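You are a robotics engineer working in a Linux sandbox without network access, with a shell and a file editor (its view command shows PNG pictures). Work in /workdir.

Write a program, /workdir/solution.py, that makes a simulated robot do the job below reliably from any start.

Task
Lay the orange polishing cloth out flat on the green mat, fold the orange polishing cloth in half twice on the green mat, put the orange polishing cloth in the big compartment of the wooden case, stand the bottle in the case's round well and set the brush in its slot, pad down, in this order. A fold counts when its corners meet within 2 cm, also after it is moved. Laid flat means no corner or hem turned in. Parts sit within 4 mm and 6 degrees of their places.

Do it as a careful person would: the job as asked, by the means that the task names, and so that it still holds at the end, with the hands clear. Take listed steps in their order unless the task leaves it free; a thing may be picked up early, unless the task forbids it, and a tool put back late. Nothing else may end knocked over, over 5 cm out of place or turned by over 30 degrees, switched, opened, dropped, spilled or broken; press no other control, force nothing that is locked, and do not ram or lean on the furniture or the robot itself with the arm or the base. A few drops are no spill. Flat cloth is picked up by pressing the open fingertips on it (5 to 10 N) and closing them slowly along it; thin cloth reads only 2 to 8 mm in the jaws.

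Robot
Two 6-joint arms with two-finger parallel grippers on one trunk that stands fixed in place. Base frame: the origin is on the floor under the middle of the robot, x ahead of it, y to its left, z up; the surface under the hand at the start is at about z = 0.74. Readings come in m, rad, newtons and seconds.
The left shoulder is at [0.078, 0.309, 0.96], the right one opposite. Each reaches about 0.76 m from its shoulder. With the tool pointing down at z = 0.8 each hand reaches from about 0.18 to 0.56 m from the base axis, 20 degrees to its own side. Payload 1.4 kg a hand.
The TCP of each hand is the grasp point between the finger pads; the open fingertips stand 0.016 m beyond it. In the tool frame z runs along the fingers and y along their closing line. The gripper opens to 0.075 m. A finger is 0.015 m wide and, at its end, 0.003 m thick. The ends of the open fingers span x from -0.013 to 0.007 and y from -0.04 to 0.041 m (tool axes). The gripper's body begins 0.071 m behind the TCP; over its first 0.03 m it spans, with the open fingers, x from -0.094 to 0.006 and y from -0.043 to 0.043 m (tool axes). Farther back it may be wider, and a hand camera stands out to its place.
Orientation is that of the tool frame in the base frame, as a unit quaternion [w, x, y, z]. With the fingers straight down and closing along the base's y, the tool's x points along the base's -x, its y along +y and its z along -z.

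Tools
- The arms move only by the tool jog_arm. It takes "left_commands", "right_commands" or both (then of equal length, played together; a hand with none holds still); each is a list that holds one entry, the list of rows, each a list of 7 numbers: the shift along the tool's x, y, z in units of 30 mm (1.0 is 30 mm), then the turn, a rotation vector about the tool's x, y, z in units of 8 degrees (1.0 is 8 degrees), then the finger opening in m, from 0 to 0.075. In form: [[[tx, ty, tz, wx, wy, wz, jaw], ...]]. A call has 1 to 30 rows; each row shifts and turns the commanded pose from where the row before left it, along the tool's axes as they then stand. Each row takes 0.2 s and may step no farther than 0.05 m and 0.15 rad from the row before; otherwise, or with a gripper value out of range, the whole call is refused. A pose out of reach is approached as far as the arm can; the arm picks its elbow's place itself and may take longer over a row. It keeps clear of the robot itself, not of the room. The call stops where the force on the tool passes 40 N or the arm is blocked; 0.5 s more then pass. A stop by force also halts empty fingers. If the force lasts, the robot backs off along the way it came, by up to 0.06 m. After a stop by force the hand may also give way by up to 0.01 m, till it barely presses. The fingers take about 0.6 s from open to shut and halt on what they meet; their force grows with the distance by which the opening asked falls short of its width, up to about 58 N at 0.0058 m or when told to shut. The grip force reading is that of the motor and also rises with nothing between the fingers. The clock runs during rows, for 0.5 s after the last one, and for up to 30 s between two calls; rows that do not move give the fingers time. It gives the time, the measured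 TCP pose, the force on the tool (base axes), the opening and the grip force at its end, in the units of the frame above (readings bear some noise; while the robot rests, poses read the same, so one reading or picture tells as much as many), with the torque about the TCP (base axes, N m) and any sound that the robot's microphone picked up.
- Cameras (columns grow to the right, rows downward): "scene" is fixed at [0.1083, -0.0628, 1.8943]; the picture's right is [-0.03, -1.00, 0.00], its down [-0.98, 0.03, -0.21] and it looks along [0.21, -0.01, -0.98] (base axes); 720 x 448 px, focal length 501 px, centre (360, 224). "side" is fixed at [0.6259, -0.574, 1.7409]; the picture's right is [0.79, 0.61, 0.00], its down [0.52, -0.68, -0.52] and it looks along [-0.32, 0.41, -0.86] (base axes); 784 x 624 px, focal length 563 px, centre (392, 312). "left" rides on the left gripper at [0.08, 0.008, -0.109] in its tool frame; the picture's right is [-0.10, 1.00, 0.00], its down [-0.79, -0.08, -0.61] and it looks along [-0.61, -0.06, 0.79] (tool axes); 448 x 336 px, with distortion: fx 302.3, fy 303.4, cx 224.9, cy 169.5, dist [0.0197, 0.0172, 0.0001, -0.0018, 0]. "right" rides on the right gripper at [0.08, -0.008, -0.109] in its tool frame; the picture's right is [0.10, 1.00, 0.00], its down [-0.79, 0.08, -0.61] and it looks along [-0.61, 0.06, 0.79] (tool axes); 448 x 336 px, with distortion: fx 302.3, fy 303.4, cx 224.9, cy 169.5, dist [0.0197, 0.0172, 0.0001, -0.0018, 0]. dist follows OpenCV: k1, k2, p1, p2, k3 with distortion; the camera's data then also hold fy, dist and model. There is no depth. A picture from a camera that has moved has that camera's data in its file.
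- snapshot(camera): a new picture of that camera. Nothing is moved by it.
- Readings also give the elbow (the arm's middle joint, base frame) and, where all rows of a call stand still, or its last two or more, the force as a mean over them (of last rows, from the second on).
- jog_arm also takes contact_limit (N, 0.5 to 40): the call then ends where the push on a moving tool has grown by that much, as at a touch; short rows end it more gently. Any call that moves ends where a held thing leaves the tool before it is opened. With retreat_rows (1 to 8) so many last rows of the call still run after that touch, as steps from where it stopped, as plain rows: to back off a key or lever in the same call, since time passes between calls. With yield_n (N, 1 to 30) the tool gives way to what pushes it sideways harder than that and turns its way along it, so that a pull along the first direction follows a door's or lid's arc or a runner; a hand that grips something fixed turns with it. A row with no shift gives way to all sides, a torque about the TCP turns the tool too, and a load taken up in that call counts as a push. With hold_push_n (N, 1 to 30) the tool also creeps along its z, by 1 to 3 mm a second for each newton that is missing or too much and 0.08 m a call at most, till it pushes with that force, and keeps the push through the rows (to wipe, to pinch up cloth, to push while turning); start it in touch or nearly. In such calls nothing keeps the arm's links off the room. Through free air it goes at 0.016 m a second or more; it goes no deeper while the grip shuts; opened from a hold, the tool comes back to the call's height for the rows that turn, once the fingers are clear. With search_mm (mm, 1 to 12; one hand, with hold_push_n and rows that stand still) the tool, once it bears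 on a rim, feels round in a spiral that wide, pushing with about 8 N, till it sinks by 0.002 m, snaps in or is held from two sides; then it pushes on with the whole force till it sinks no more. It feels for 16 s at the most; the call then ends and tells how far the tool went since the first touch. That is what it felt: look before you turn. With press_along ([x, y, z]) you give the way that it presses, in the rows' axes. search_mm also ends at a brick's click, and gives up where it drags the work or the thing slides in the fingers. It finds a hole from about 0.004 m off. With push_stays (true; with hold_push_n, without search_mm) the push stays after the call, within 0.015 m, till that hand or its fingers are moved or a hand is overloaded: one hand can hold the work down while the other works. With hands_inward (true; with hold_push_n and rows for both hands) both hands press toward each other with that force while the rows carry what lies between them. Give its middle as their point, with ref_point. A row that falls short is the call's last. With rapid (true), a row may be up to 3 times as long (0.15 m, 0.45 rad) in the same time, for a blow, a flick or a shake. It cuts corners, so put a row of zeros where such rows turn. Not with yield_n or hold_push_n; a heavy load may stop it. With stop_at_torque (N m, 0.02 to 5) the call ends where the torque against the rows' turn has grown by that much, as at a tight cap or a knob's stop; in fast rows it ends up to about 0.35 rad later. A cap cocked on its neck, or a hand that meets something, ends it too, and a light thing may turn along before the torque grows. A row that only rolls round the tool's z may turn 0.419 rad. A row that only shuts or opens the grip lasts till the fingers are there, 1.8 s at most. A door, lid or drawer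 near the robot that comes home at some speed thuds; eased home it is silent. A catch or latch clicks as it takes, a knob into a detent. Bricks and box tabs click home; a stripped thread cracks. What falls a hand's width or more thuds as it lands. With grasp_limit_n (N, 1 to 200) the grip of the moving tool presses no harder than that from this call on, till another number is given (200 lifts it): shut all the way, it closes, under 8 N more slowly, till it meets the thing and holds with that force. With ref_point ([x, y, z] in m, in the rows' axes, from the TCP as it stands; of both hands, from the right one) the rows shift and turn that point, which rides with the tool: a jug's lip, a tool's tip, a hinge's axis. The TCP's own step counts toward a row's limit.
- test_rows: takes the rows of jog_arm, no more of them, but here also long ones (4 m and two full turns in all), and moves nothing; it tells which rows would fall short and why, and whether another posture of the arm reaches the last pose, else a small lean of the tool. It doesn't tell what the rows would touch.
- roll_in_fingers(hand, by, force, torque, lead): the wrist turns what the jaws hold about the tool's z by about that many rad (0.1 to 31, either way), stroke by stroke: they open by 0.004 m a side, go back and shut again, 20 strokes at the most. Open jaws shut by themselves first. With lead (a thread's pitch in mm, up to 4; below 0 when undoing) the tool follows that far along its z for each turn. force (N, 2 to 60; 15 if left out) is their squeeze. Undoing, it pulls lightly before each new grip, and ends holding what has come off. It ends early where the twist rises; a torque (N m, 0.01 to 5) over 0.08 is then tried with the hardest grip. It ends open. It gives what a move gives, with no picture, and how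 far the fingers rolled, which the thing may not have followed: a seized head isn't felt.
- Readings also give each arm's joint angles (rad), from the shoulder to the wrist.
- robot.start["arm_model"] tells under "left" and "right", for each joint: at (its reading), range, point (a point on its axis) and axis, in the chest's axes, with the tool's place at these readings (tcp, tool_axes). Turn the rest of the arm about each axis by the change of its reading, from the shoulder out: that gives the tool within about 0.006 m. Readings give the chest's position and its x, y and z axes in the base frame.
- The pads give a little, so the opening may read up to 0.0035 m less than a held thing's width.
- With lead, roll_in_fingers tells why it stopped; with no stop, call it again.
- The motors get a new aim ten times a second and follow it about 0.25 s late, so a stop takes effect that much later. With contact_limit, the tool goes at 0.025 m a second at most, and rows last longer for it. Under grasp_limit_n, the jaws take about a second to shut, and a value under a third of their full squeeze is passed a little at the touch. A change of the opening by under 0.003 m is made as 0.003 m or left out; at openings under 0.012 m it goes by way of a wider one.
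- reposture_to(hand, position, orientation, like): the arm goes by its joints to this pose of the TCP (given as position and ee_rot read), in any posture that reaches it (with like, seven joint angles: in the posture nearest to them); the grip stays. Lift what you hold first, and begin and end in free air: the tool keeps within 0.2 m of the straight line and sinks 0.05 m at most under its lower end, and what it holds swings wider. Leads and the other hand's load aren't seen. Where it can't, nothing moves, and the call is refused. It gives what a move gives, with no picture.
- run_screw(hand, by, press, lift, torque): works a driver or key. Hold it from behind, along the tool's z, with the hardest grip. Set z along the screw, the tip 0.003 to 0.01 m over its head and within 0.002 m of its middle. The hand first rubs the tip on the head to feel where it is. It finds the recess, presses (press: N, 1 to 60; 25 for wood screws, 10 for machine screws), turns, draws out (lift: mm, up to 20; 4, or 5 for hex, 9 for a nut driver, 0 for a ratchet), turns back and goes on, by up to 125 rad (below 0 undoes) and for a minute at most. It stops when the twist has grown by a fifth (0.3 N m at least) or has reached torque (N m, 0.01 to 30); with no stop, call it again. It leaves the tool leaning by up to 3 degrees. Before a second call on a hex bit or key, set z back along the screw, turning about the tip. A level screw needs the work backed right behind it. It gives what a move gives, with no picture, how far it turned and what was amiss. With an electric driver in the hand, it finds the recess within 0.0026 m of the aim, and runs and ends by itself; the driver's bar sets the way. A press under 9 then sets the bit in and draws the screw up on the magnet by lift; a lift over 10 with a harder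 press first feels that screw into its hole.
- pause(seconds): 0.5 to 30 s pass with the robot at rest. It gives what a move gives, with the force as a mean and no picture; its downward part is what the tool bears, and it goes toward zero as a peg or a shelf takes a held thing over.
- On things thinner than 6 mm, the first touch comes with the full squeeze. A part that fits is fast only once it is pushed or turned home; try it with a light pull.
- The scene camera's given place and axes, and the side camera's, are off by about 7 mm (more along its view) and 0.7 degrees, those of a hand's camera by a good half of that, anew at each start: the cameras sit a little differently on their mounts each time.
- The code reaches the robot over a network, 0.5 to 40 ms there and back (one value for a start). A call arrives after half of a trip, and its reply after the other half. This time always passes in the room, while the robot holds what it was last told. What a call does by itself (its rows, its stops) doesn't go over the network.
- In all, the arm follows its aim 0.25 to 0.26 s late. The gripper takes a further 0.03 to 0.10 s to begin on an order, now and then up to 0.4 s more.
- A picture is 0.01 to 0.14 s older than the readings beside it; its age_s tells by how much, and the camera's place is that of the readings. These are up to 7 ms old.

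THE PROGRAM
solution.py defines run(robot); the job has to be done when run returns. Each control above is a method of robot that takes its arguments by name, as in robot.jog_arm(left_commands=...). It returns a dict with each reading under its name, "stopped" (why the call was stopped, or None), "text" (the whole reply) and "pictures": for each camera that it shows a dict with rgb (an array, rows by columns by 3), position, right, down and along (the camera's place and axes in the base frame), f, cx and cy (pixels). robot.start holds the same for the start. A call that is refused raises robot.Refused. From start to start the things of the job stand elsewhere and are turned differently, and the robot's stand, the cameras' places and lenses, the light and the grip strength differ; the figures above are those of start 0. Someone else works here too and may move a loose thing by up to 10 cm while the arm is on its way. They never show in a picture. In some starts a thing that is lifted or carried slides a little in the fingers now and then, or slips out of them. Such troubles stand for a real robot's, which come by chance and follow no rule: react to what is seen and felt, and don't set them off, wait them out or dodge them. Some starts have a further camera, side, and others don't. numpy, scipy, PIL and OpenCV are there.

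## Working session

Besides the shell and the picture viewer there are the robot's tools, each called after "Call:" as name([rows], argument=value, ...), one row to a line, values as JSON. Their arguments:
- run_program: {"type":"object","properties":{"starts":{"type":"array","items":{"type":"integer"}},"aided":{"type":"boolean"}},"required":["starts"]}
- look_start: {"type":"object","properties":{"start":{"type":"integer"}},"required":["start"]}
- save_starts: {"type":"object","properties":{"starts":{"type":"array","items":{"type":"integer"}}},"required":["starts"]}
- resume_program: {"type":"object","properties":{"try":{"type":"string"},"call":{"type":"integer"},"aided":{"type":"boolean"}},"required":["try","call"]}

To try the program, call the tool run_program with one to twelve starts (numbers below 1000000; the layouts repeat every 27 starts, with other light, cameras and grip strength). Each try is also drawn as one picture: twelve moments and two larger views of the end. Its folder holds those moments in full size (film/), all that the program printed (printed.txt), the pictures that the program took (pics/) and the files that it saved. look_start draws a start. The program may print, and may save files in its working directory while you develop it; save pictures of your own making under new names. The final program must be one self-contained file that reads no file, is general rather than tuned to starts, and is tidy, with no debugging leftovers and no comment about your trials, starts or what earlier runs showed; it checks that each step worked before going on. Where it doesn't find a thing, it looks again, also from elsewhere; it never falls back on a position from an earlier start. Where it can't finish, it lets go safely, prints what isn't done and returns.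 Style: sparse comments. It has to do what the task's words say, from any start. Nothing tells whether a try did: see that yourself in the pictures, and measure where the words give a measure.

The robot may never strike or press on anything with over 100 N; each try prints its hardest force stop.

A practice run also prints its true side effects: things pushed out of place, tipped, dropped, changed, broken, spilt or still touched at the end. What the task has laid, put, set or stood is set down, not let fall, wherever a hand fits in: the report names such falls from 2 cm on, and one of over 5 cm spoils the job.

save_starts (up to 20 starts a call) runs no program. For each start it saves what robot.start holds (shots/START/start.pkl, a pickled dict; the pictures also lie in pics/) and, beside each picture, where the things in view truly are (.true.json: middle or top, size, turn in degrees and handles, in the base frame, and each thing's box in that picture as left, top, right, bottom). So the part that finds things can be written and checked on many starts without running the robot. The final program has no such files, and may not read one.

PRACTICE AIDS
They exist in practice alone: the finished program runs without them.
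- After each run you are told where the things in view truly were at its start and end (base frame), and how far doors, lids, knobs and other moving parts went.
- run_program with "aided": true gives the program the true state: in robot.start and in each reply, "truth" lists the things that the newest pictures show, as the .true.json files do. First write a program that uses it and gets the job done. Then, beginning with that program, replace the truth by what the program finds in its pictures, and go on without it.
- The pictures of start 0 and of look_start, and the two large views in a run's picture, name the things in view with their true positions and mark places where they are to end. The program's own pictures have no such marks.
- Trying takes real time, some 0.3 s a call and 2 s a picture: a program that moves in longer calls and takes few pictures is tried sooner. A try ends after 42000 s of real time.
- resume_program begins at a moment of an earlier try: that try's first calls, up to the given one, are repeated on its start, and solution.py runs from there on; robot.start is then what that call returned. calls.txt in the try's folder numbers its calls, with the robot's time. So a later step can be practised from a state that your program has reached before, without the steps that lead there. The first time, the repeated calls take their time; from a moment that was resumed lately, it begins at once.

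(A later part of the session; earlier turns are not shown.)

```bash
cd /workdir && cat src/a_core.py
```

```text
"""Spread, fold and pack the polishing cloth, then stow the bottle and the brush."""
import re
from itertools import chain, product

import cv2
import numpy as np
from scipy import ndimage as ndi
from scipy.spatial import ConvexHull
from scipy.spatial.transform import Rotation

TABLE = 0.74
MAT_HALF = np.array([0.15, 0.18])
OPEN = 0.075
TIP = 0.016
UP = np.array([0.0, 0.0, 1.0])
DOWN = np.diag([-1.0, 1.0, -1.0])


class Failed(Exception):
    pass


class Setback(Failed):
    """A step went wrong in a way that another try may mend."""


def must(done, what="a move was cut short"):
    if not done:
        raise Setback(what)


# ---------------------------------------------------------------- geometry

def rot(v):
    return cv2.Rodrigues(np.array(v, float))[0]


def rotvec(R):
    return Rotation.from_matrix(R).as_rotvec()


def norm(v):
    return float(np.linalg.norm(v))


def unit(v):
    v = np.asarray(v, float)
    return v / (np.linalg.norm(v, axis=-1, keepdims=True) + 1e-12)


def heading(v):
    return float(np.arctan2(v[1], v[0]))


def way(angle):
    return np.array([np.cos(angle), np.sin(angle)])


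def wrap(angle, period=2 * np.pi):
    return (angle + period / 2) % period - period / 2


def at(xy, height=0.0):
    return np.array([xy[0], xy[1], TABLE + height])


def tool(yaw, tilt=0.0, lean=0.0):
    """Fingers down, closing across `yaw`; tilt swings them towards `yaw`, lean to its left."""
    return rot([0, 0, yaw]) @ rot([lean, 0, 0]) @ rot([0, -tilt, 0]) @ DOWN


def blend(a, b, t):
    return a[0] + (b[0] - a[0]) * t, a[1] @ rot(rotvec(a[1].T @ b[1]) * t)


class View:
    """A picture with the pose of its camera."""

    def __init__(self, pic):
        self.rgb = np.asarray(pic["rgb"])
        self.pos = np.array(pic["position"], float)
        axes = np.array([pic["right"], pic["down"], pic["along"]], float).T
        self.R = Rotation.from_matrix(axes).as_matrix()
        self.K = np.array([[pic["f"], 0, pic["cx"] - 0.5],
                           [0, pic.get("fy", pic["f"]), pic["cy"] - 0.5], [0, 0, 1]], float)
        self.dist = np.array(pic.get("dist", np.zeros(5)), float)
        self.hidden = np.zeros(self.rgb.shape[:2], np.uint8)

    def hide(self, points):
        hull = cv2.convexHull(np.round(self.project(points)).astype(np.int32))
        cv2.fillConvexPoly(self.hidden, hull, 1)
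        cv2.polylines(self.hidden, [hull], True, 1, 4)

    def tones(self, pixels):
        tones = chroma(self.rgb, 0.6 * pixels) * np.float32([2, 1.5, 1])
        return np.where(self.hidden[..., None], np.nan, tones)

    def rays(self, uv):
        uv = np.asarray(uv, float).reshape(-1, 1, 2)
        flat = cv2.undistortPoints(uv, self.K, self.dist).reshape(-1, 2)
        return unit(np.c_[flat, np.ones(len(flat))])

    def hit(self, uv, height=0.0):
        d = self.rays(uv) @ self.R.T
        return self.pos + d * ((TABLE + height - self.pos[2]) / np.minimum(d[:, 2], -1e-3))[:, None]

    def project(self, points):
        c = (np.asarray(points, float) - self.pos) @ self.R
        z = np.maximum(c[..., 2], 1e-3)
        x, y = np.clip(c[..., 0] / z, -3, 3), np.clip(c[..., 1] / z, -3, 3)
        k1, k2, p1, p2, k3 = self.dist
        r2 = np.minimum(x * x + y * y, 1.5)
        gain = 1 + r2 * (k1 + r2 * (k2 + r2 * k3))
        u = x * gain + 2 * p1 * x * y + p2 * (r2 + 2 * x * x)
        v = y * gain + p1 * (r2 + 2 * y * y) + 2 * p2 * x * y
        uv = np.stack([u * self.K[0, 0] + self.K[0, 2], v * self.K[1, 1] + self.K[1, 2]], -1)
        uv[c[..., 2] < 1e-3] = -1e4
        return uv

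    def sample(self, image, points, fill=0.0):
        """Values of `image` where these 3-D points (a 2-D array of them) appear."""
        uv = self.project(points).astype(np.float32)
        return cv2.remap(image.astype(np.float32), uv[..., 0], uv[..., 1], cv2.INTER_LINEAR,
                         borderValue=(fill,) * 4)


class Grid:
    """A square raster on the table: rows run along x, columns along y."""

    def __init__(self, centre, half, step):
        self.step = step
        self.origin = np.array(centre[:2], float) - half
        n = int(round(2 * half / step)) + 1
        self.xy = self.origin + np.stack(np.mgrid[:n, :n], -1) * step

    def points(self, height=0.0):
        return np.dstack([self.xy, np.full(self.xy.shape[:2], TABLE + height)])

    def cell(self, xy):
        return (np.asarray(xy, float)[..., :2] - self.origin) / self.step

    def value(self, image, xy):
        c = self.cell(xy)
        flat = ndi.map_coordinates(image.astype(np.float32), c.reshape(-1, 2).T, order=1)
        return flat.reshape(c.shape[:-1])


# ---------------------------------------------------------------- arms

REST = np.array([0, 0, np.pi / 2, np.pi / 2, np.pi / 2, 0])
LOW = np.array([-2.58, -1.53, 0.50, -1.535, 0.035, -2.059])
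HIGH = np.array([2.58, 2.05, 3.05, 1.535, 3.106, 2.059])
WRIST = np.array([-0.044, 0, -0.1663])
FINGERTIPS = np.array([[0.0056, -0.0396, TIP], [0.0056, 0.0396, TIP]])
FINGER = [np.array([(x, y, z) for z, low, high, thick in part for x in (low, high) for y in (0, thick)]) for part in (
    ((TIP, -0.013, 0.007, 0.004), (-0.005, -0.02, 0.008, 0.008)),
    ((-0.005, -0.02, 0.008, 0.008), (-0.07, -0.04, 0.02, 0.03)))]
SAG = np.radians([0, 0.033, 0.06, 0.22, 0.2, 0])
STIFFNESS = np.array([80, 80, 80, 10, 10, 10])
PLAY = np.radians([0, 0, 0, 0.08, 0.14, 0])
# base shift and tilt, six joint zeros, camera shift and turn
PRIOR = np.array([0.014, 0.012, 0.003, 0.004, 0.014, 0.012, 0.008, 0.01, 0.035, 0.025, 0.06,
                  0.006, 0.004, 0.007, 0.007, 0.005, 0.005])


class Arm:
    """Kinematics of one arm, as read from the motors and as calibrated against the mat."""

    def __init__(self, side, start):
        self.side = side
        self.sign = s = 1 if side == "left" else -1
        self.base = np.array([0.06, 0.3 * s])
        self.pivots = np.array([[0.06, 0, 0.9191], [0.08, 0, 0.96], [0.08, 0, 1.224], [0.325, 0, 1.284],
                                [0.3645, 0, 1.21], [0.325, 0, 1.1747]]) + [0, 0.3 * s, 0]
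        self.axes = np.array([[0, 0, -s], [0, 1, 0], [0, 1, 0], [0, 1, 0], [s, 0, 0], [0, 0, s]], float)
        self.rest_tcp = np.array([0.281, 0.3 * s, 1.0437])
        self.lens = np.array([0.0802, 0.0078, -0.1102] if s > 0 else [0.0792, -0.0067, -0.1089])
        self.lens_axes = rot(np.radians([-28.45, -31.36, 91.71] if s > 0 else [-30.55, -27.72, 81.04]))
        self.error = np.zeros(len(PRIOR))
        self.jaw = OPEN
        self.holding = 0.0
        self.body = 0.0
        self.read(start)
        self.command = self.reading

    def read(self, reply):
        w, x, y, z = reply[self.side + "_ee_rot"]
        self.reading = (np.array(reply[self.side + "_position"], float),
                        Rotation.from_quat([x, y, z, w]).as_matrix())
        self.q = np.array(reply[self.side + "_joint angles"], float)[[0, 1, 3, 4, 5, 6]]
        self.width = reply[self.side + "_grip_width"]
        self.grip = reply[self.side + "_grasp_force"]
        self.force = np.array(reply.get(self.side + "_mean force", reply[self.side + "_wrist_force"]), float)

    def chain(self, q, R=np.eye(3), t=np.zeros(3)):
        pivots, axes = np.zeros((6, 3)), np.zeros((6, 3))
        for i, (o, a) in enumerate(zip(self.pivots, self.axes)):
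            pivots[i], axes[i] = R @ o + t, R @ a
            turn = rot(a * (q[i] - REST[i]))
            R, t = R @ turn, t + R @ (o - turn @ o)
        return (R @ self.rest_tcp + t, R @ DOWN), pivots, axes

    def joints(self, pose):
        """Joint angles for a pose, and how far (rad) they stay inside their ranges."""
        p, R = pose
        w = p + R @ WRIST - [*self.base, 0.96]
        yaw = np.arctan2(w[1], w[0])
        M = rot([0, 0, -yaw]) @ R @ DOWN
        pitch, swing = np.arctan2(M[0, 2], M[2, 2]), np.arcsin(np.clip(-M[1, 2], -1, 1))
        roll = np.arctan2(M[1, 0], M[1, 1])
        r, z = np.hypot(w[0], w[1]) - 0.02 + 0.074 * np.sin(pitch), w[2] + 0.074 * np.cos(pitch)
        upper, fore = 0.264, np.hypot(0.245, 0.06)
        c = (r * r + z * z - upper ** 2 - fore ** 2) / (2 * upper * fore)
        bend = np.arccos(np.clip(c, -1, 1))
        shoulder = np.arctan2(r, z) - np.arctan2(fore * np.sin(bend), upper + fore * np.cos(bend))
        elbow = bend - np.arctan2(0.245, 0.06)
        s = self.sign
        q = np.array([-s * yaw, shoulder, elbow, pitch - shoulder - elbow, s * swing, s * roll]) + REST
        return q, min(((q - LOW) * [1, 1, 0.4, 1, 1, 1]).min(), (HIGH - q).min()) - 10 * max(c - 1, 0)

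    def true_chain(self, q):
        (p, R), o, a = self.chain(q)
        wrist = p + R @ WRIST
        masses = np.array([1.2, 1.0, 0.45, 0.4, 0.35, 0.75])
        centres = np.array([(o[1] + o[2]) / 2, (o[2] + o[3]) / 2, o[3], (o[3] + wrist) / 2, wrist,
                            p + R @ [-0.035, 0, -0.09]])
        load = np.zeros(6)
        for i, first in ((1, 0), (2, 1), (3, 3), (4, 4)):
            arm = masses[first:] @ (centres[first:] - o[i])
            load[i] = 9.81 * (a[i, 1] * arm[0] - a[i, 0] * arm[1])
        e = self.error
        tilt = rot([e[3], e[4], 0])
        q = q + e[5:11] + SAG * load + PLAY * np.tanh(load / 0.1)
        return self.chain(q, tilt, e[:3] + self.pivots[0] - tilt @ self.pivots[0])

    def true(self, pose):
        """Where the tool really is when the motors read `pose`."""
        q = self.joints(pose)[0]
        (p0, R0), (p1, R1) = self.chain(q)[0], self.true_chain(q)[0]
        return p1 + pose[0] - p0, R1 @ rot(rotvec(R0.T @ pose[1]))

    def nominal(self, pose):
        guess = pose
        for _ in range(3):
            p, R = self.true(guess)
            guess = guess[0] + pose[0] - p, rot(rotvec(pose[1] @ R.T @ guess[1]))
        return guess

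    def margin(self, pose):
        rough = self.joints(pose)[1]
        return self.joints(self.nominal(pose))[1] if -0.3 < rough < 0.35 else rough

    @property
    def pose(self):
        return self.true(self.reading)

    @property
    def aim(self):
        return self.true(self.command)

    def pressing(self, pose, newtons, point=(0, 0, TIP)):
        """The command under which this point of the tool at `pose` bears straight down with this force."""
        q = self.joints(self.nominal(pose))[0]
        (p, R), o, a = self.chain(q)
        return self.chain(q - newtons * np.cross(a, p + R @ point - o)[:, 2] / STIFFNESS)[0]

    def bearing(self, xy):
        return heading(np.asarray(xy)[:2] - self.base)

    def camera(self, pose):
        e = self.error
        return pose[0] + pose[1] @ (self.lens + e[11:14]), pose[1] @ self.lens_axes @ rot(e[14:])

    def place(self, view):
        """Gives a hand picture the true pose of its camera."""
        if not hasattr(view, "reading"):
            R = view.R @ self.lens_axes.T
            view.reading = (view.pos - R @ self.lens, R)
        view.tool = self.true(view.reading)
        view.pos, view.R = self.camera(view.tool)
        return view

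    def calibrate(self, views, mat):
        edges = [(v, v.rays(uv)) for v in views for uv in [mat_edge(v)] if len(uv) > 10]
        tips = find_fingertips(views)
        if len(edges) < 4:
            return False
        loose = np.linalg.inv(np.diag(np.repeat([0.0004, 0.0012], 3) ** 2))
        for k in range(12):
            H, g = np.diag(1 / PRIOR ** 2), -self.error / PRIOR ** 2
            misses = []
            for view, rays in edges:
                self.place(view)
                r, J = mat.misfit(view.pos, view.R, rays)
                misses.append(np.abs(r))
                _, o, a = self.true_chain(self.joints(view.reading)[0])
                o, a = np.vstack([o[0], o[0], o]), np.vstack([np.eye(3)[:2], a])
                T = np.zeros((6, len(PRIOR)))
                T[:3, :3], T[:3, 3:11], T[3:, 3:11] = np.eye(3), np.cross(a, view.pos - o).T, a.T
                T[:3, 11:14], T[3:, 14:] = view.tool[1], view.R
                Jw = J / (1.44 * (1 + (r / max(1.0, 30 * 0.5 ** k)) ** 2))[:, None]
                keep = T.T @ loose @ np.linalg.inv(loose + J.T @ Jw)
                H += keep @ J.T @ Jw @ T
                g -= keep @ Jw.T @ r
            for tip, ray in zip(FINGERTIPS, tips):
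                axes = self.lens_axes @ rot(self.error[14:])
                c = axes.T @ (tip - self.lens - self.error[11:14])
                P = np.array([[1, 0, -c[0] / c[2]], [0, 1, -c[1] / c[2]]]) / c[2] / 0.0018
                J = np.zeros((2, len(PRIOR)))
                J[:, 11:14], J[:, 14:] = -P @ axes.T, P @ np.cross(np.eye(3), c)
                r = (c[:2] / c[2] - ray[:2] / ray[2]) / 0.0018
                w = 1 / (1 + (norm(r) / max(4.0, 100 * 0.5 ** k)) ** 2)
                H += w * J.T @ J
                g -= w * J.T @ r
            self.error = self.error + np.linalg.solve(H, g)
        for view in views:
            self.place(view)
        self.fit = np.median(np.concatenate(misses))
        return self.fit < 0.8


def find_fingertips(views):
    light = np.median([v.rgb.astype(np.float32).sum(2) for v in views], 0)
    found = []
    for left in (90, 250):
        patch = light[85:190, left:left + 110]
        dark = cv2.resize(patch, None, fx=4, fy=4) < np.percentile(patch, [3, 60]).mean()
        v, u = np.nonzero(largest(dark))
        top = v < v.min() + 6
        found.append([(u[top].mean() + 0.5) / 4 - 0.5 + left, v.min() / 4 + 84.5])
    return views[0].rays(found)


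def largest(mask):
    labels, count = ndi.label(mask)
    return labels == np.argmax(np.bincount(labels[mask])) if count else mask


# ---------------------------------------------------------------- the mat

def greenness(rgb, blur=0.8):
    im = cv2.GaussianBlur(rgb.astype(np.float32), (0, 0), blur)
    light = im.sum(2) + 10
    green = (im[..., 1] - im[..., 0]) / light
    return green, light, (green > 0.03) & (im[..., 1] > im[..., 2]) & (light > 120)


def chroma(rgb, blur=0.7):
    """Redness, yellowness and brightness, all as logarithms."""
    log = np.log(cv2.GaussianBlur(rgb.astype(np.float32), (0, 0), blur) + 4)
    return np.dstack([log[..., 0] - log[..., 1], log[..., 1] - log[..., 2], log[..., 0]])


def mat_edge(view):
    """Sub-pixel points where the mat meets the bare table."""
    green, light, mask = greenness(view.rgb)
    mask = cv2.morphologyEx(mask.astype(np.uint8), cv2.MORPH_OPEN, np.ones((3, 3), np.uint8))
    steps = np.arange(-5, 5.01, 0.5)
    found = [np.zeros((0, 2))]
    for c in cv2.findContours(mask, cv2.RETR_EXTERNAL, cv2.CHAIN_APPROX_NONE)[0]:
        if cv2.contourArea(c) < 300:
            continue
        c = c[:, 0].astype(float)
        t = unit(np.roll(c, -4, 0) - np.roll(c, 4, 0))
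        out = np.c_[-t[:, 1], t[:, 0]]
        P = c[:, None] + out[:, None] * steps[:, None]
        G, L = (ndi.map_coordinates(a, [P[..., 1], P[..., 0]], order=1) for a in (green, light))
        good = (G[:, 0] > 0.05) & (G[:, -1] < -0.04) & (G[:, -1] > -0.19) & (L.min(1) > 0.65 * L[:, 0])
        D = G * L
        f = (D - D[:, -1:]) / (D[:, :1] - D[:, -1:] + 1e-6)
        i, n = np.maximum(np.argmax(f < 0.5, 1), 1), np.arange(len(c))
        k = steps[i - 1] + 0.5 * (f[n, i - 1] - 0.5) / (f[n, i - 1] - f[n, i] + 1e-6)
        found.append((c + out * k[:, None])[good][::3])
    return np.vstack(found)


class Mat:
    """The mat is the common reference of all cameras and both arms."""

    def __init__(self, centre, yaw):
        self.centre, self.yaw = np.array(centre, float), yaw
        self.R = rot([0, 0, yaw])

    def point(self, x, y):
        return self.centre + self.R[:2, :2] @ [x, y]

    def local(self, xy):
        return (np.asarray(xy)[..., :2] - self.centre) @ self.R[:2, :2]

    def misfit(self, pos, R, rays):
        """Miss of each ray from the nearest edge, in pixels, and its slope by a twist of the camera."""
        d = rays @ R.T
        P = pos + d * ((TABLE - pos[2]) / np.minimum(d[:, 2], -1e-3))[:, None]
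        local = self.local(P)
        over = np.abs(local) - MAT_HALF
        axis, n = np.argmax(over, 1), np.arange(len(P))
        out, along = self.R.T[axis] * np.sign(local[n, axis])[:, None], self.R.T[1 - axis]
        m = np.cross(P - out * over[n, axis][:, None] - pos, along)
        far = np.linalg.norm(m, axis=1, keepdims=True)
        scale = 302 * np.sign((m * out).sum(1))[:, None]
        return (m * d * scale / far).sum(1), np.c_[np.cross(d, along), np.cross(d, m)] * scale / far

    def table_colour(self, views):
        grid = Grid(self.centre, 0.3, 0.004)
        over = (np.abs(self.local(grid.xy)) - MAT_HALF).max(-1)
        ring = (over > 0.015) & (over < 0.08) & (self.local(grid.xy)[..., 0] > -0.1)
        seen = np.vstack([v.sample(chroma(v.rgb), grid.points(), np.nan)[ring] for v in views])
        seen = seen[np.isfinite(seen[:, 0])]
        return np.median(seen[(seen[:, 0] > 0.08) & (seen[:, 0] < 0.42) & (seen[:, 2] > 4.3)], 0)

    def align(self, view):
        """Corrects the pose of a fixed camera."""
        rays = view.rays(mat_edge(view))
        if len(rays) < 30:
            return
        pos, R, x = view.pos, view.R, np.zeros(6)
        sigma = np.repeat([0.012, 0.012], 3)
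        for k in range(10):
            r, J = self.misfit(pos + x[:3], rot(x[3:]) @ R, rays)
            Jw = J / (0.3 * (1 + (r / max(0.4, 10 * 0.5 ** k)) ** 2))[:, None]
            x -= np.linalg.solve(J.T @ Jw + np.diag(1 / sigma ** 2), Jw.T @ r + x / sigma ** 2)
        view.pos, view.R = pos + x[:3], rot(x[3:]) @ R


def find_mat(views):
    fits = []
    for view in views:
        grid = Grid([0.5, 0.0], 0.6, 0.004)
        seen = largest(ndi.binary_opening(view.sample(greenness(view.rgb)[2], grid.points()) > 0.5))
        if seen.sum() * grid.step ** 2 < 0.5 * 4 * MAT_HALF.prod():
            continue
        centre, size, angle = cv2.minAreaRect(grid.xy[seen].astype(np.float32))
        if np.abs(np.sort(size) - 2 * MAT_HALF).max() < 0.025:
            yaw = np.radians(angle) + (np.pi / 2 if size[0] > size[1] else 0)
            fits.append([*centre, wrap(yaw, np.pi)])
    if fits:
        x, y, yaw = np.mean(fits, 0)
        return Mat([x, y], yaw)
    return None


# ---------------------------------------------------------------- motion

class Rig:
    """Both arms and all cameras, in the frame that the mat defines."""

    def __init__(self, robot):
        self.robot = robot
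        self.left, self.right = self.arms = [Arm(side, robot.start) for side in ("left", "right")]
        self.fixed = {name: None for name in ("scene", "side") if name in robot.start["pictures"]}
        self.mat = self.case = None
        self.wood = {}
        self.obstacles = []

    def other(self, arm):
        return self.left if arm is self.right else self.right

    def send(self, plan, **options):
        """Plays lists of (nominal pose, jaw); returns whether all of it was carried out."""
        steps = [{arm: own[min(i, len(own) - 1)] for arm, own in plan.items()}
                 for i in range(max(len(own) for own in plan.values()))]
        resumed = 0
        while steps:
            rows, reached = {arm: [] for arm in plan}, []
            done = 0
            while done < len(steps) and len(reached) < 30:
                parts = 1
                for arm, ((p, R), _) in steps[done].items():
                    p0, R0 = arm.command
                    parts = max(parts, np.ceil(max(norm(p - p0) / 0.048, norm(rotvec(R0.T @ R)) / 0.145)))
                for arm, (pose, arm.jaw) in steps[done].items():
                    (p0, R0), (p, R) = arm.command, blend(arm.command, pose, 1 / parts)
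                    row = np.r_[R0.T @ (p - p0) / 0.03, np.degrees(rotvec(R0.T @ R)) / 8]
                    rows[arm].append([*np.where(np.abs(row) < 1e-6, 0, row).tolist(), float(arm.jaw)])
                    arm.command = p, R
                reached.append(done)
                done += parts == 1
            reply = self.robot.jog_arm(**{arm.side + "_commands": [rows[arm]] for arm in plan}, **options)
            self.text = reply["text"]  # DEV
            short = bool(reply["stopped"]) or "out of reach" in reply["text"]
            for arm in self.arms:
                arm.read(reply)
                if arm in plan and short:
                    arm.command = arm.reading
            for arm in self.arms:
                if arm.holding and arm.width < arm.holding:
                    arm.holding = 0.0
                    raise Setback("the %s hand lost its hold" % arm.side)
            if short:
                row = re.search(r"row (\d+)", str(reply["stopped"]))
                resumed += 1
                if "left the tool" not in str(reply["stopped"]) or resumed > 3:
                    return False
                done = reached[min(int(row.group(1)) if row else 1, len(reached)) - 1]
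            steps = steps[done:]
        return True

    def move(self, goals, speed=0.2, jaw=None, rest=0, **options):
        """Takes each arm through its list of true poses, all in step, on straight lines."""
        goals = {arm: [poses] if isinstance(poses, tuple) else poses for arm, poses in goals.items()}
        plan = {arm: [] for arm in goals}
        last = {arm: arm.aim for arm in goals}
        for i in range(max(len(poses) for poses in goals.values())):
            ends = {arm: poses[min(i, len(poses) - 1)] for arm, poses in goals.items()}
            count = max(max(norm(ends[a][0] - last[a][0]) / (0.2 * min(speed, 0.21)),
                            norm(rotvec(last[a][1].T @ ends[a][1])) / min(0.125, speed)) for a in goals)
            count = max(1, int(np.ceil(count)))
            for arm in goals:
                width = arm.jaw if jaw is None else jaw
                plan[arm] += [(arm.nominal(blend(last[arm], ends[arm], (k + 1) / count)), width)
                              for k in range(count)]
            last = ends
        for steps in plan.values():
            steps += steps[-1:] * rest
        return self.send(plan, **options)

    def swing(self, goals, jaw=None, rest=1):
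        """Like move, but through free air by the joints, so that no pose on the way is out of reach."""
        spans = {arm: (arm.joints(arm.command)[0], arm.joints(arm.nominal(pose))[0]) for arm, pose in goals.items()}
        count = 1
        for arm, (q0, q1) in spans.items():
            poses = [arm.chain(q0 + (q1 - q0) * t)[0] for t in np.linspace(0, 1, 9)]
            for (p0, R0), (p1, R1) in zip(poses, poses[1:]):
                count = max(count, int(np.ceil(8 * max(norm(p1 - p0) / 0.045, norm(rotvec(R0.T @ R1)) / 0.14))))
        plan = {}
        for arm, (q0, q1) in spans.items():
            q1 = np.clip(q1, LOW + 0.02, HIGH - 0.02)
            plan[arm] = [(arm.chain(q0 + (q1 - q0) * min(k + 1, count) / count)[0], arm.jaw if jaw is None else jaw)
                         for k in range(count + rest)]
        return self.send(plan)

    def grip(self, arms, jaw, rows=1, **options):
        return self.send({arm: [(arm.command, arm.jaw + (jaw - arm.jaw) * (k + 1) / rows) for k in range(rows)]
                          for arm in arms}, **options)

    def look(self, camera):
        name = camera.side if isinstance(camera, Arm) else camera
        view = View(self.robot.snapshot(camera=name)["pictures"][name])
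        view.wood = self.wood.get(name)
        if isinstance(camera, Arm):
            camera.place(view)
            view.hidden[262:, 70:] = 1
            for side, part in product((1, -1), FINGER):
                view.hide(view.tool[0] + ((part + [0, camera.width / 2, 0]) * [1, side, 1]) @ view.tool[1].T)
        elif self.fixed[name] is not None:
            view.pos, view.R = self.fixed[name]
        return view

    def overview(self):
        return [self.look(name) for name in self.fixed]

    def home(self, arm):
        return np.array([0.27, 0.42 * arm.sign, 0.98]), tool(0.45 * arm.sign, 0.1)

    def park(self, *arms):
        self.swing({arm: self.home(arm) for arm in arms or self.arms})

    def survey_poses(self, arm, count):
        """Well spread poses from which the hand camera sees the edges of the mat."""
        options = []
        for yaw, tilt, lean, far in product(np.linspace(-1.2, 1.2, 9), np.linspace(-0.4, 0.5, 6),
                                            (-0.35, 0, 0.35), (0.33, 0.40, 0.47)):
            R = tool(arm.bearing(self.mat.centre) + yaw, tilt, lean)
            sight = R @ unit([-0.4, 0, 0.9])
            p = at(self.mat.centre) - far * sight - R @ arm.lens
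            q, margin = arm.joints((p, R))
            if margin > 0.1 and sight[2] < -0.6 and p[2] > 0.9 and p[0] > 0.24 and p[1] * arm.sign > -0.14:
                options.append((q * [2, 1.5, 1.5, 1, 1.5, 0.7], (p, R)))
        chosen = [min(options, key=lambda o: o[0][5])]
        while len(chosen) < count:
            chosen.append(max(options, key=lambda o: min(norm(o[0] - c[0]) for c in chosen)))
        return [pose for _, pose in sorted(chosen, key=lambda o: o[0][5])]

    def calibrate(self):
        self.park()
        views = self.overview()
        self.mat = find_mat(views)
        for name, view in zip(self.fixed, views):
            self.mat.align(view)
            self.fixed[name] = view.pos, view.R
            self.wood[name] = self.mat.table_colour([view])
        for arm in self.arms:
            views = []
            for count in (8, 13):
                for pose in self.survey_poses(arm, count):
                    self.swing({arm: pose})
                    views.append(self.look(arm))
                if arm.calibrate(views, self.mat):
                    break
            else:
                raise Failed("the %s hand's camera does not agree with the mat" % arm.side)
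            self.wood[arm.side] = self.mat.table_colour(views)
            self.park(arm)
```

```bash
cd /workdir && cat src/c_see.py src/dev.py src/exp40.py src/exp44.py; cat tools/last.sh tools/v.sh; ls runs | tail -5; ls runs/090_start14 runs/090_start14/*/ | head -80
```

```text
# ---------------------------------------------------------------- seeing the cloth

SIDE = 0.25


def grow(mask, size):
    return cv2.dilate(mask.astype(np.uint8), np.ones((size, size), np.uint8)) > 0


def cloth_pixels(view, dimmest=-1.2):
    """Masks of the cloth and of the bare table or mat; everything else hides the table."""
    red, yellow, light = np.moveaxis(chroma(view.rgb) - view.wood, -1, 0)
    cloth = (red > 0.09 + 0.3 * np.maximum(yellow, 0)) & (light > dimmest)
    mat = red < -0.42
    border = grow(cloth, 5) & grow(mat, 5)
    cloth |= border & (red > -0.1) & (yellow > -0.25) & ~grow(~cloth & ~border & (np.abs(red) < 0.1), 3)
    bare = (mat | border | (np.abs(red - 0.3 * yellow) < 0.1) & (yellow > -0.17) & (light > -1.1)) & ~cloth
    return cloth & (view.hidden == 0), bare & (view.hidden == 0)


class Corner:
    """A bend of the outline, with straight lines fitted to both its sides."""

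    def __init__(self, shape, index):
        ring, step = shape.ring, shape.spacing
        self.index = index
        self.sides, self.lengths, lines, rough, known = [], [], [], [], []
        for sense in (1, -1):
            run = (index + sense * np.arange(int(0.27 / step))) % len(ring)
            near = slice(int(0.007 / step), int(0.034 / step))
            mean, along = fit_line(ring[run[near]])
            lines.append((mean, along))
            rough.append(np.std(cross(along, ring[run[near]] - mean)))
            known.append(shape.sure[run[:near.stop]].mean())
            length = 0.034
            while length < 0.26 and shape.sure[run[int(length / step)]]:
                points = ring[run[near.start:int((length + 0.008) / step)]]
                mean, along = fit_line(points)
                if np.abs(cross(along, points - mean)).max() > 0.002 + 0.015 * length:
                    break
                length += 0.008
            self.sides.append(lines[-1][1])
            self.lengths.append(length)
        (p, u), (q, v) = lines
        self.angle = np.arccos(np.clip(u @ v, -1, 1))
        self.xy = p + u * cross(q - p, v) / cross(u, v) if abs(cross(u, v)) > 0.3 else ring[index]
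        self.inward = unit(u + v)
        self.blunt = np.linalg.norm(ring - self.xy, axis=1).min()
        self.rough, self.known = max(rough), min(known)
        self.cost = ((self.angle - np.pi / 2) / 0.17) ** 2 + (self.blunt / (0.001 + shape.grain)) ** 2
        self.cost += (self.rough / 0.0007) ** 2 + 10 * (1 - self.known) + sum(0.03 / n for n in self.lengths)


def cross(a, b):
    return a[..., 0] * b[..., 1] - a[..., 1] * b[..., 0]


def fit_line(points):
    mean = points.mean(0)
    along = np.linalg.svd(points - mean, full_matrices=False)[2][0]
    return mean, along * np.sign(along @ (points[-1] - points[0]) + 1e-12)


class Shape:
    """The cloth's outline on the table, as these views show it."""

    def __init__(self, views, grid, hidden=(), height=0.001, dimmest=-1.2):
        self.grid, points = grid, grid.points(height)
        seen, free = [], []
        for view in views:
            cloth, bare = cloth_pixels(view, dimmest)
            seen.append(view.sample(cv2.GaussianBlur(cloth.astype(np.float32), (0, 0), 0.6), points))
            free.append(view.sample(cv2.GaussianBlur(bare.astype(np.float32), (0, 0), 0.6), points))
        self.grain = min(norm(v.pos - points[len(points) // 2, len(points) // 2]) / v.K[0, 0] for v in views)
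        self.bare = np.max(free, 0) > 0.5
        mask = (np.max(seen, 0) > 0.5) & ~self.bare
        for centre, half, _ in hidden:
            mask &= (np.abs(grid.xy - centre) > half).any(-1)
        self.mask = ndi.binary_fill_holes(largest(ndi.binary_opening(mask, iterations=1)))
        self.area = self.mask.sum() * grid.step ** 2
        self.corners = []
        if self.area < 0.001:
            return
        self.centre = grid.xy[self.mask].mean(0)
        ring = cv2.findContours(self.mask.astype(np.uint8), cv2.RETR_EXTERNAL, cv2.CHAIN_APPROX_NONE)[0][0][:, 0, ::-1]
        ring = ndi.gaussian_filter1d(grid.origin + ring * grid.step, 1.0, axis=0, mode="wrap")
        run = np.r_[0, np.cumsum(np.linalg.norm(np.roll(ring, -1, 0) - ring, axis=1))]
        self.spacing = 0.001
        even = np.arange(0, run[-1], self.spacing)
        ring = np.stack([np.interp(even, run, np.r_[c, c[0]]) for c in ring.T], 1)
        self.ring = ring = ring if cross(ring, np.roll(ring, -1, 0)).sum() > 0 else ring[::-1]
        along = unit(np.roll(ring, -8, 0) - np.roll(ring, 8, 0))
        self.inward = np.c_[-along[:, 1], along[:, 0]]
        self.sure = grid.value(self.bare, ring - self.inward * (0.002 + 1.5 * self.grain)) > 0.5
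        ahead, behind = unit(np.roll(ring, -18, 0) - ring), unit(ring - np.roll(ring, 18, 0))
        bend = np.arctan2(cross(behind, ahead), (behind * ahead).sum(1))
        peaks = np.nonzero((bend > 0.6) & (bend == ndi.maximum_filter1d(bend, 25, mode="wrap")))[0]
        self.corners = sorted((Corner(self, i) for i in peaks), key=lambda c: c.cost)

    def box(self):
        """The four outermost points, by their signs along x and y, and how far the outline strays from their sides."""
        yaw = wrap(np.radians(cv2.minAreaRect(self.ring.astype(np.float32))[2]), np.pi / 2)
        keys = (1, 1), (-1, 1), (-1, -1), (1, -1)
        points = np.array([self.ring[np.argmax(self.ring @ way(yaw + heading(key)))] for key in keys])
        outside = cross(self.ring[:, None] - points, unit(np.roll(points, -1, 0) - points)).max(1)
        return dict(zip(keys, points)), np.abs(outside).max()

    def misfit(self, size):
        """The pose of the rectangle of this size that fits best, and the outline's greatest distance from it."""
        centre, half = self.centre, np.array(size) / 2
        yaw = wrap(np.radians(cv2.minAreaRect(self.ring.astype(np.float32))[2]), np.pi / 2)
        for _ in range(4):
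            axes = rot([0, 0, yaw])[:2, :2]
            local = (self.ring - centre) @ axes
            over = np.abs(local) - half
            out = axes.T[np.argmax(over, 1)] * np.sign(local[np.arange(len(local)), np.argmax(over, 1)])[:, None]
            step = np.linalg.lstsq(np.c_[out, cross(self.ring - centre, out)], over.max(1), rcond=None)[0]
            centre, yaw = centre + step[:2], yaw + step[2]
        blunt = [np.linalg.norm(local - half * key, axis=1).min() - self.grain for key in product((-1, 1), repeat=2)]
        return centre, yaw, max(np.abs(over.max(1)).max(), *blunt)

    def fits(self, size, within):
        return self.area > 0.7 * size[0] * size[1] and self.misfit(size)[2] < within


# ---- DEV
import pickle, base64, time as _time
np.set_printoptions(precision=3, suppress=True, linewidth=170)
import builtins
def print(*a, **k):
    with open('log.txt', 'a') as f: builtins.print(*a, file=f, **k)
LIMIT = 600
class Spy:
    def __init__(s, robot):
        s.r = robot; s.start = robot.start; s.Refused = robot.Refused; s.truth = {}; s.n = 0; s.t = 0
        s.note(robot.start)
    def note(s, r):
        for x in r.get('truth', []): s.truth[x['name']] = x
        s.t = r.get('time', s.t)
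    def __getattr__(s, k):
        def f(**kw):
            if s.t > LIMIT: raise Failed('dev limit')
            r = getattr(s.r, k)(**kw); s.n += 1; s.note(r)
            if k == 'jog_arm':
                for l in r['text'].split('\n'):
                    if 'out of reach' in l: print('   !', s.n, l[:170])
                if r['stopped'] and 'contact_limit' not in kw: print('   ! stopped', s.n, r['stopped'])
            return r
        return f
def tru(rig, P):
    P = np.array(P, float); m = np.array(rig.robot.truth['green mat']['top'])
    P[..., :2] = (P[..., :2] - m[:2]) @ rig.mat.R[:2, :2].T + rig.mat.centre
    return P
def own(rig): return tru(rig, rig.robot.truth['orange polishing cloth']['own_corners'])
def mm(v): return np.round(np.asarray(v) * 1000).astype(int).tolist()
_states = {}
def checkpoint(rig, **extra):
    _states[rig.robot.n] = dict(mat=(rig.mat.centre, rig.mat.yaw), fixed=rig.fixed, wood=rig.wood, obstacles=rig.obstacles, extra=extra, truth=dict(rig.robot.truth),
        arms=[(a.error, a.command, a.jaw, a.holding, a.body) for a in rig.arms])
    pickle.dump(_states, open('state.pkl', 'wb'))
def say(rig, what, look=False, **extra):
    if look: keep(rig, what, rig.overview()[::-1])
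    checkpoint(rig, **extra)
    t = rig.robot.truth.get('orange polishing cloth')
    if t is None or what in ('over', 'stowed', 'cal'): print('[%d %.0fs] %s' % (rig.robot.n, rig.robot.t, what)); return
    print('[%d %.0fs] %s open %.2f top %d' % (rig.robot.n, rig.robot.t, what, t['lies_open'], 1000 * (t['top_z'] - TABLE)),
          str(mm(own(rig) - at(rig.mat.centre))).replace(' ', ''), 'w', mm([a.width * 10 for a in rig.arms]))
    if t['top_z'] < 0.7: raise Failed('fell')
def begin(robot):
    rig = Rig(Spy(robot))
    if RESUME:
        now = np.r_[rig.left.reading[0], rig.right.reading[0]]
        def off(z):
            a, b = z[1]['truth'].get('orange polishing cloth'), rig.robot.truth.get('orange polishing cloth')
            return norm(np.r_[z[1]['arms'][0][1][0], z[1]['arms'][1][1][0]] - now) + (norm(np.array(a['own_corners']) - b['own_corners']) if b else 0)
        n, s = min(pickle.loads(base64.b64decode(RESUME)), key=off)
        if 'orange polishing cloth' not in rig.robot.truth:
            rig.robot.snapshot(camera='scene'); n, s = min(pickle.loads(base64.b64decode(RESUME)), key=off); n += 1
        rig.mat = Mat(*s['mat']); rig.fixed = s['fixed']; rig.robot.n = n
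        rig.robot.truth = {**s['truth'], **rig.robot.truth}
        for a, z in zip(rig.arms, s['arms']): a.error, a.command, a.jaw, a.holding, a.body = z
        rig.wood, rig.obstacles = s['wood'], s['obstacles']
        rig.extra = s['extra']
    else:
        rig.calibrate(); say(rig, 'cal')
    return rig
def run(robot):
    try: main(robot)
    except Exception:
        import traceback; print('EXC', traceback.format_exc().strip().split('\n')[-1], [(f.name, f.lineno) for f in traceback.extract_tb(__import__('sys').exc_info()[2])][1:-2])
_data = []
def keep(rig, label, views, **extra):
    t = rig.robot.truth.get('orange polishing cloth')
    _data.append(dict(label=label, n=rig.robot.n, views=[dict(v.__dict__) for v in views], mat=(rig.mat.centre, rig.mat.yaw), own=own(rig) if t else None,
                      truth=dict(rig.robot.truth), tips=[tip(a) if a.holding else None for a in rig.arms], **extra))
    pickle.dump(_data[-1], open('d%03d.pkl' % len(_data), 'wb'))
def tell(rig, what, thing, view=None):
    name = {'Bottle': 'cleaner bottle', 'Brush': 'record brush', 'Case': 'wooden case'}[type(thing).__name__]
    t = rig.robot.truth.get(name)
    if view is not None: keep(rig, what, [view], thing=(type(thing).__name__, thing.p, thing.R))
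    if t is None: print('  [%d] %s %s' % (rig.robot.n, what, name), mm(thing.p), 's%.2f' % thing.score); return
    c = thing.p + thing.R[:, 2] * {'Bottle': 0.049, 'Brush': 0.015, 'Case': 0.018}[type(thing).__name__]
    T = tru(rig, t['centre'])
    cs = rig.robot.truth.get('wooden case')
    print('  [%d] %-9s %-6s err %s s%.2f tilt %.1f/%s yaw %.1f/%s' % (rig.robot.n, what, name.split()[-1], np.round((c - T) * 1000, 1), thing.score, np.degrees(np.arccos(min(1, thing.R[2, 2]))), t['tilt'],
          np.degrees(heading(thing.R[:, 0]) - rig.mat.yaw), t['yaw'] + 90), 'in case', mm(np.array(t['centre']) - [*cs['centre'][:2], TABLE]) if cs else '')
def shot(rig, arm, label): keep(rig, label, [rig.look(arm)])
def all3(rig, label, third='side'):
    for cam in (rig.left, rig.right, third if third in rig.fixed else 'scene'): shot(rig, cam, label)
def closeups(rig, what):
    rig.park(); views = rig.overview()[::-1]
    c = at(tru(rig, rig.robot.truth['orange polishing cloth']['centre']))
    keep(rig, what, views + [inspect(rig, rig.left, c, 0.17)])
    rig.park(); say(rig, what)
def spreadof(rig):
    c = own(rig); return mm(np.linalg.norm(c[:, None] - c, axis=2).max())
def main(robot):
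    global LIMIT
    LIMIT = 3000
    rig = begin(robot)
    locate_case(rig)
    shape = advance(rig, fold_once, survey(rig), FLAT)
    c = own(rig); print('   PAIRS', mm(np.sort(np.linalg.norm(c[:, None] - c, axis=2), axis=1)[:, 1]))
    must(shape.fits(STRIP, 0.015))
    shape = advance(rig, fold_twice, shape, STRIP)
    closeups(rig, 'TWICE'); print('   SPREAD', spreadof(rig))
    must(shape.fits(SQUARE, 0.02))
    advance(rig, pack, shape, SQUARE)
    print('   PACKED', is_packed(rig), spreadof(rig))
    say(rig, 'end')
def main(robot):
    global LIMIT
    LIMIT = 3000
    rig = begin(robot)
    rig.park()
    locate_case(rig); rig.park()
    shape = survey(rig)
    say(rig, 'start')
    shape = advance(rig, fold_twice, shape, STRIP)
    closeups(rig, 'c')
#!/bin/bash
# last.sh n labels cols W: logs and hand pictures of the newest n runs
cd /workdir; i=0; for d in $(ls -d runs/* | tail -$1); do echo $d; cut -c1-170 $d/log.txt | grep -v "${SKIP:-zzzz}"; CROP=0 python3 tools/raw.py $d $2 $3 $4 && cp view/t.png view/p$i.png; i=$((i+1)); done
python3 - $1 ${PER:-1} <<'P'
import cv2,numpy as np,sys
n,per=int(sys.argv[1]),int(sys.argv[2])
ims=[cv2.imread('view/p%d.png'%i) for i in range(n)]
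h=max(i.shape[0] for i in ims)
if per>1: ims=[np.pad(i,((0,h-i.shape[0]),(0,0),(0,0))) for i in ims]
while len(ims)%per: ims.append(ims[0]*0)
cv2.imwrite('view/t.png',np.vstack([np.hstack(ims[i:i+per]) for i in range(0,len(ims),per)]))
P
#!/bin/bash
# v.sh exp "first line" states... : set the first line of the experiment and build
cd /workdir; e=$1; sed -i "1s/= .*/= $2/" src/$e.py; shift; shift; python3 tools/build.py ALL $e "$@"
086_start8
087_start0
088_start11
089_start8
090_start14
runs/090_start14:
calls.txt
d001.pkl
d002.pkl
d003.pkl
d004.pkl
d005.pkl
d006.pkl
d007.pkl
d008.pkl
d009.pkl
d010.pkl
d011.pkl
d012.pkl
d013.pkl
d014.pkl
d015.pkl
d016.pkl
film
film.png
log.txt
pics
printed.txt
solution.py
state.pkl

runs/090_start14/film/:
00_0s.png
01_24s.png
02_55s.png
03_79s.png
04_100s.png
05_131s.png
06_165s.png
07_207s.png
08_262s.png
09_307s.png
10_348s.png
11_404s.png

runs/090_start14/pics/:
188_side.json
188_side.png
190_scene.json
190_scene.png
191_side.json
191_side.png
192_left.json
192_left.png
193_scene.json
193_scene.png
194_side.json
194_side.png
196_left.json
196_left.png
197_right.json
197_right.png
204_left.json
204_left.png
205_right.json
205_right.png
208_side.json
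208_side.png
210_left.json
210_left.png
217_scene.json
217_scene.png
218_side.json
218_side.png
220_left.json
220_left.png
228_left.json
228_left.png
230_left.json
230_left.png
231_right.json
231_right.png
238_scene.json
238_scene.png
239_side.json
```

```bash
cd /workdir && cat tools/raw.py; SKIP='unmoved\|tool\|extents' tools/last.sh 4 f 6 300
```

```text
import sys,glob,pickle,os,numpy as np,cv2
# raw.py run labels(comma) cols W [first last] : hand pictures, cropped round the fingers
d,labs,cols,W=sys.argv[1],sys.argv[2].split(','),int(sys.argv[3]),int(sys.argv[4])
ims=[]
for f in sorted(glob.glob(d+'/d0*.pkl')+glob.glob(d+'/d1*.pkl')):
    r=pickle.load(open(f,'rb'))
    if r['label'] in labs:
        im=r['views'][0]['rgb']
        if os.environ.get('CROP','1')=='1' and im.shape[0]==336: im=im[40:250,105:345]
        if im.shape[0]>336:
            import sys; sys.path.insert(0,'/workdir/tools')
            from drawshape import mkview
            u=mkview(r['views'][0]).project(np.array(r['truth']['orange polishing cloth']['centre'])[None])[0].astype(int)
            im=np.pad(im,((100,100),(100,100),(0,0)))[u[1]+100-70:u[1]+100+70,u[0]+100-80:u[0]+100+80] if os.environ.get('CROP','1')=='1' else np.pad(im,((100,100),(100,100),(0,0)))[u[1]+100-75:u[1]+100+75,u[0]:u[0]+200]
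        im=cv2.resize(im,(W,int(W*im.shape[0]/im.shape[1])),interpolation=cv2.INTER_CUBIC)[...,::-1].copy()
        cv2.putText(im,'%s %d'%(r['label'],r['n']),(3,12),0,0.4,(255,255,255),1)
        ims.append(im)
if len(sys.argv)>5: ims=ims[int(sys.argv[5]):int(sys.argv[6])]
while len(ims)%cols: ims.append(np.zeros_like(ims[0]))
cv2.imwrite('/workdir/view/t.png',np.vstack([np.hstack(ims[i:i+cols]) for i in range(0,len(ims),cols)]))
runs/087_start0
   offs [[[1,4,0,-4],[1,-2,1,3]],[[2,3,1,1],[-1,2,2,0]],[[2,2,1,3],[1,2,2,3]]] [[-11, 153], [-7, -60]]
[113 189s] pinched1 open 0.82 top 28 [[-119,167,6],[-115,-88,1],[102,-78,12],[71,168,4]] w [19, 19]
[116 196s] hang1 open 0.14 top 153 [[-118,196,19],[136,188,27],[126,195,32],[-113,204,43]] w [19, 19]
[118 200s] down1 open 0.48 top 32 [[-116,115,1],[141,127,1],[127,127,13],[-116,81,5]] w [19, 19]
[125 211s] fold_once [66, 5, 68] open 0.52 top 21 [[-115,116,1],[141,128,1],[127,127,12],[-116,88,6]] w [251, 258]
   PAIRS [28, 18, 18, 28]
   tilt L 0.44 [0, 2]
   offs [[[-1,2,0,0],[1,-1,2,-8]],[[3,-2,1,10],[0,2,3,-4]],[[2,-3,1,5],[1,3,3,-10]]] [[13, 112], [17, 7]]
[132 224s] both open 0.43 top 29 [[-73,137,1],[137,103,1],[120,111,12],[-77,116,5]] w [19, 19]
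[134 228s] hang2 open 0.13 top 140 [[86,137,35],[100,121,21],[118,136,56],[75,109,22]] w [19, 19]
[137 231s] down2 open 0.27 top 30 [[5,128,5],[41,104,1],[22,112,13],[8,108,1]] w [19, 19]
[144 240s] fold_twice [100, 122, 10] open 0.28 top 27 [[5,128,4],[39,105,1],[19,114,13],[8,108,1]] w [239, 239]
[150 248s] TWICE open 0.28 top 27 [[5,128,4],[39,105,1],[19,114,13],[8,108,1]] w [239, 239]
   SPREAD 41
   tilt pack 0.20
[154 258s] shut open 0.24 top 38 [[-6,127,4],[20,105,1],[-9,120,15],[4,109,1]] w [34, 239]
[156 261s] hang3 open 0.12 top 177 [[-19,126,72],[-3,109,57],[-2,128,91],[-34,93,37]] w [34, 239]
[159 268s] down3 open 0.23 top 51 [[-14,428,14],[11,410,11],[-21,425,25],[21,396,11]] w [34, 239]
[166 276s] pack None open 0.27 top 37 [[-17,428,13],[8,409,11],[-33,428,26],[18,395,11]] w [247, 239]
   bay 12 [137, 147] [76, 77]
   PACKED True 63
[172 289s] end open 0.27 top 37 [[-17,428,13],[8,409,11],[-33,428,26],[18,395,11]] w [247, 239]
runs/088_start11
   offs [[[-2,2,2,2],[1,-2,0,-4]],[[0,0,3,2],[2,-1,1,-1]],[[1,0,2,2],[2,-1,1,0]]] [[-5, 148], [-4, -67]]
[151 244s] pinched1 open 0.86 top 27 [[102,-96,7],[104,158,1],[-117,161,1],[-115,-90,1]] w [16, 19]
[154 251s] hang1 open 0.11 top 161 [[118,160,48],[-132,144,27],[-138,130,28],[111,137,34]] w [16, 19]
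[156 255s] down1 open 0.45 top 32 [[119,74,9],[-134,65,1],[-139,57,1],[112,78,2]] w [16, 19]
   ! 160 left hand out of reach, approached as far as the arm can: row 2 (row 2: the arm would meet the other arm; short by 0.014 m and 0.0 rad)
[163 265s] fold_once [69, 4, 72] open 0.50 top 13 [[118,73,9],[-134,64,1],[-139,57,1],[111,77,2]] w [234, 234]
   PAIRS [11, 9, 9, 11]
   tilt L 0.44 [0, -1]
   offs [[[-2,3,2,0],[2,-3,1,1]],[[-1,0,3,8],[3,-2,2,-6]],[[-1,0,4,10],[3,-2,2,-5]]] [[-10, 56], [-3, -49]]
[170 282s] both open 0.44 top 31 [[98,72,8],[-123,59,1],[-130,54,1],[100,71,2]] w [26, 29]
[172 285s] hang2 open 0.09 top 146 [[85,59,23],[48,69,23],[34,36,1],[42,28,1]] w [22, 29]
[175 289s] down2 open 0.27 top 33 [[3,64,4],[-14,75,3],[30,37,1],[33,33,1]] w [22, 29]
[182 303s] fold_twice [98, 107, 18] open 0.29 top 28 [[3,64,4],[-14,76,3],[30,37,1],[34,33,1]] w [243, 240]
[188 311s] TWICE open 0.29 top 28 [[3,64,4],[-14,76,3],[30,37,1],[34,33,1]] w [243, 240]
   SPREAD 64
   tilt pack 0.15
[192 321s] shut open 0.28 top 30 [[-8,65,10],[-15,75,3],[29,36,1],[29,33,1]] w [16, 240]
[194 324s] hang3 open 0.16 top 168 [[-23,56,55],[-76,38,40],[-39,-47,1],[2,-40,1]] w [16, 240]
[197 331s] down3 open 0.37 top 61 [[1,435,23],[13,368,10],[-17,219,28],[81,262,1]] w [16, 240]
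[204 340s] pack None open 0.39 top 63 [[-9,435,26],[8,376,10],[-18,219,28],[83,262,1]] w [253, 240]
EXC <run_path>.Failed: the case is not to be seen [('main', 1930)]
runs/089_start8
   offs [[[-1,3,0,-3],[2,-4,0,5]],[[-1,2,2,-1],[-1,-1,1,-3]],[[-1,2,2,-2],[-1,-2,1,-3]]] [[-3, 147], [-5, -65]]
[160 276s] pinched1 open 0.88 top 28 [[-113,166,2],[105,155,1],[98,-98,1],[-116,-91,1]] w [15, 19]
[163 283s] hang1 open 0.13 top 160 [[-108,102,25],[-109,111,30],[135,100,49],[133,93,36]] w [15, 19]
[165 287s] down1 open 0.48 top 31 [[-116,28,1],[-110,31,4],[141,41,1],[138,43,1]] w [15, 19]
   ! 167 left hand out of reach, approached as far as the arm can: row 5 (row 5: the arm would meet the other arm; short by 0.009 m and 0.0 rad)
  setback fold_once a move was cut short
   ! 169 left hand out of reach, approached as far as the arm can: row 1 (row 1: the arm would meet the other arm; short by 0.026 m and 0.0 rad)
[172 297s] fold_once [66, 5, 67] open 0.51 top 14 [[-116,29,1],[-110,31,4],[141,41,1],[138,43,1]] w [254, 251]
   PAIRS [7, 7, 4, 4]
   tilt L 0.60 [0, 1]
   offs [[[-1,1,1,-7],[-1,-2,0,0]],[[0,-1,3,-3],[-1,1,2,-2]],[[0,-1,3,-2],[1,2,3,-6]]] [[13, 25], [18, -82]]
[179 320s] both open 0.46 top 31 [[-112,17,1],[-95,28,2],[122,39,1],[134,32,2]] w [19, 19]
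[181 324s] hang2 open 0.10 top 145 [[92,6,1],[99,33,21],[128,41,28],[101,6,1]] w [19, 19]
[184 327s] down2 open 0.27 top 31 [[84,-4,1],[49,33,1],[60,32,1],[88,-2,1]] w [19, 19]
[191 337s] fold_twice [95, 112, 17] open 0.29 top 27 [[84,-4,1],[49,33,1],[60,31,1],[88,-2,1]] w [239, 239]
[197 346s] TWICE open 0.29 top 27 [[84,-4,1],[49,33,1],[60,31,1],[88,-2,1]] w [239, 239]
   SPREAD 52
   tilt pack 0.00
[201 356s] shut open 0.28 top 28 [[84,-4,1],[50,34,1],[53,33,1],[86,-2,1]] w [15, 239]
[203 359s] hang3 open 0.15 top 171 [[31,-62,1],[-15,19,45],[19,27,56],[47,-55,1]] w [15, 239]
[206 366s] down3 open 0.33 top 64 [[84,271,12],[18,423,11],[15,427,11],[91,272,32]] w [15, 239]
[213 375s] pack None open 0.35 top 64 [[84,271,12],[18,423,11],[15,427,11],[91,271,32]] w [248, 239]
   bay 49 [186, 193] [114, 119]
   PACKED False 175
[219 394s] end open 0.35 top 64 [[84,271,12],[18,423,11],[15,427,11],[91,271,32]] w [248, 239]
runs/090_start14
   offs [[[-4,4,0,-7],[1,-3,-1,5]],[[-2,3,1,0],[0,-1,1,3]],[[-1,3,2,7],[0,-1,2,1]]] [[-15, 156], [-5, -61]]
[174 286s] pinched1 open 0.86 top 26 [[88,172,9],[103,-77,1],[-114,-94,1],[-124,163,1]] w [19, 19]
[177 294s] hang1 open 0.13 top 161 [[-149,108,31],[99,113,40],[111,112,44],[-141,88,28]] w [19, 19]
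[179 297s] down1 open 0.47 top 35 [[-147,36,11],[104,43,1],[115,37,1],[-141,38,1]] w [19, 19]
[186 307s] fold_once [72, 6, 69] open 0.52 top 13 [[-147,31,12],[102,41,1],[114,36,1],[-143,35,1]] w [248, 252]
   PAIRS [12, 13, 13, 12]
   tilt L 0.60 [0, 0]
   offs [[[-4,3,0,-1],[-1,-1,0,1]],[[0,0,2,10],[1,1,2,-6]],[[-3,1,3,0],[1,1,3,-2]]] [[-16, 22], [-14, -78]]
[193 331s] both open 0.47 top 26 [[-126,32,11],[90,34,1],[107,27,1],[-145,18,1]] w [19, 22]
[195 334s] hang2 open 0.12 top 142 [[20,32,17],[72,31,15],[27,9,1],[14,-5,1]] w [19, 22]
[198 338s] down2 open 0.26 top 28 [[-14,36,1],[-8,35,4],[16,18,1],[-4,-12,1]] w [19, 22]
[205 347s] fold_twice [91, 116, 14] open 0.28 top 22 [[-14,36,1],[-8,35,5],[17,18,1],[-4,-12,1]] w [237, 241]
[211 356s] TWICE open 0.28 top 22 [[-14,36,1],[-8,35,5],[17,18,1],[-4,-12,1]] w [237, 241]
   SPREAD 49
   tilt pack 0.15
[215 366s] shut open 0.28 top 24 [[-6,37,1],[-7,35,4],[23,18,1],[5,-11,1]] w [19, 241]
[217 368s] hang3 open 0.12 top 160 [[-89,22,38],[-50,15,41],[-52,13,12],[-57,-16,22]] w [19, 241]
[220 376s] down3 open 0.26 top 42 [[16,424,11],[21,418,15],[46,400,31],[46,388,30]] w [19, 241]
[227 384s] pack [289, 122, 69] open 0.27 top 40 [[16,424,11],[21,418,15],[46,400,31],[46,388,30]] w [252, 241]
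   bay 19 [154, 132] [87, 70]
   PACKED False 51
[233 404s] end open 0.27 top 40 [[16,424,11],[21,418,15],[46,400,31],[46,388,30]] w [252, 241]
```

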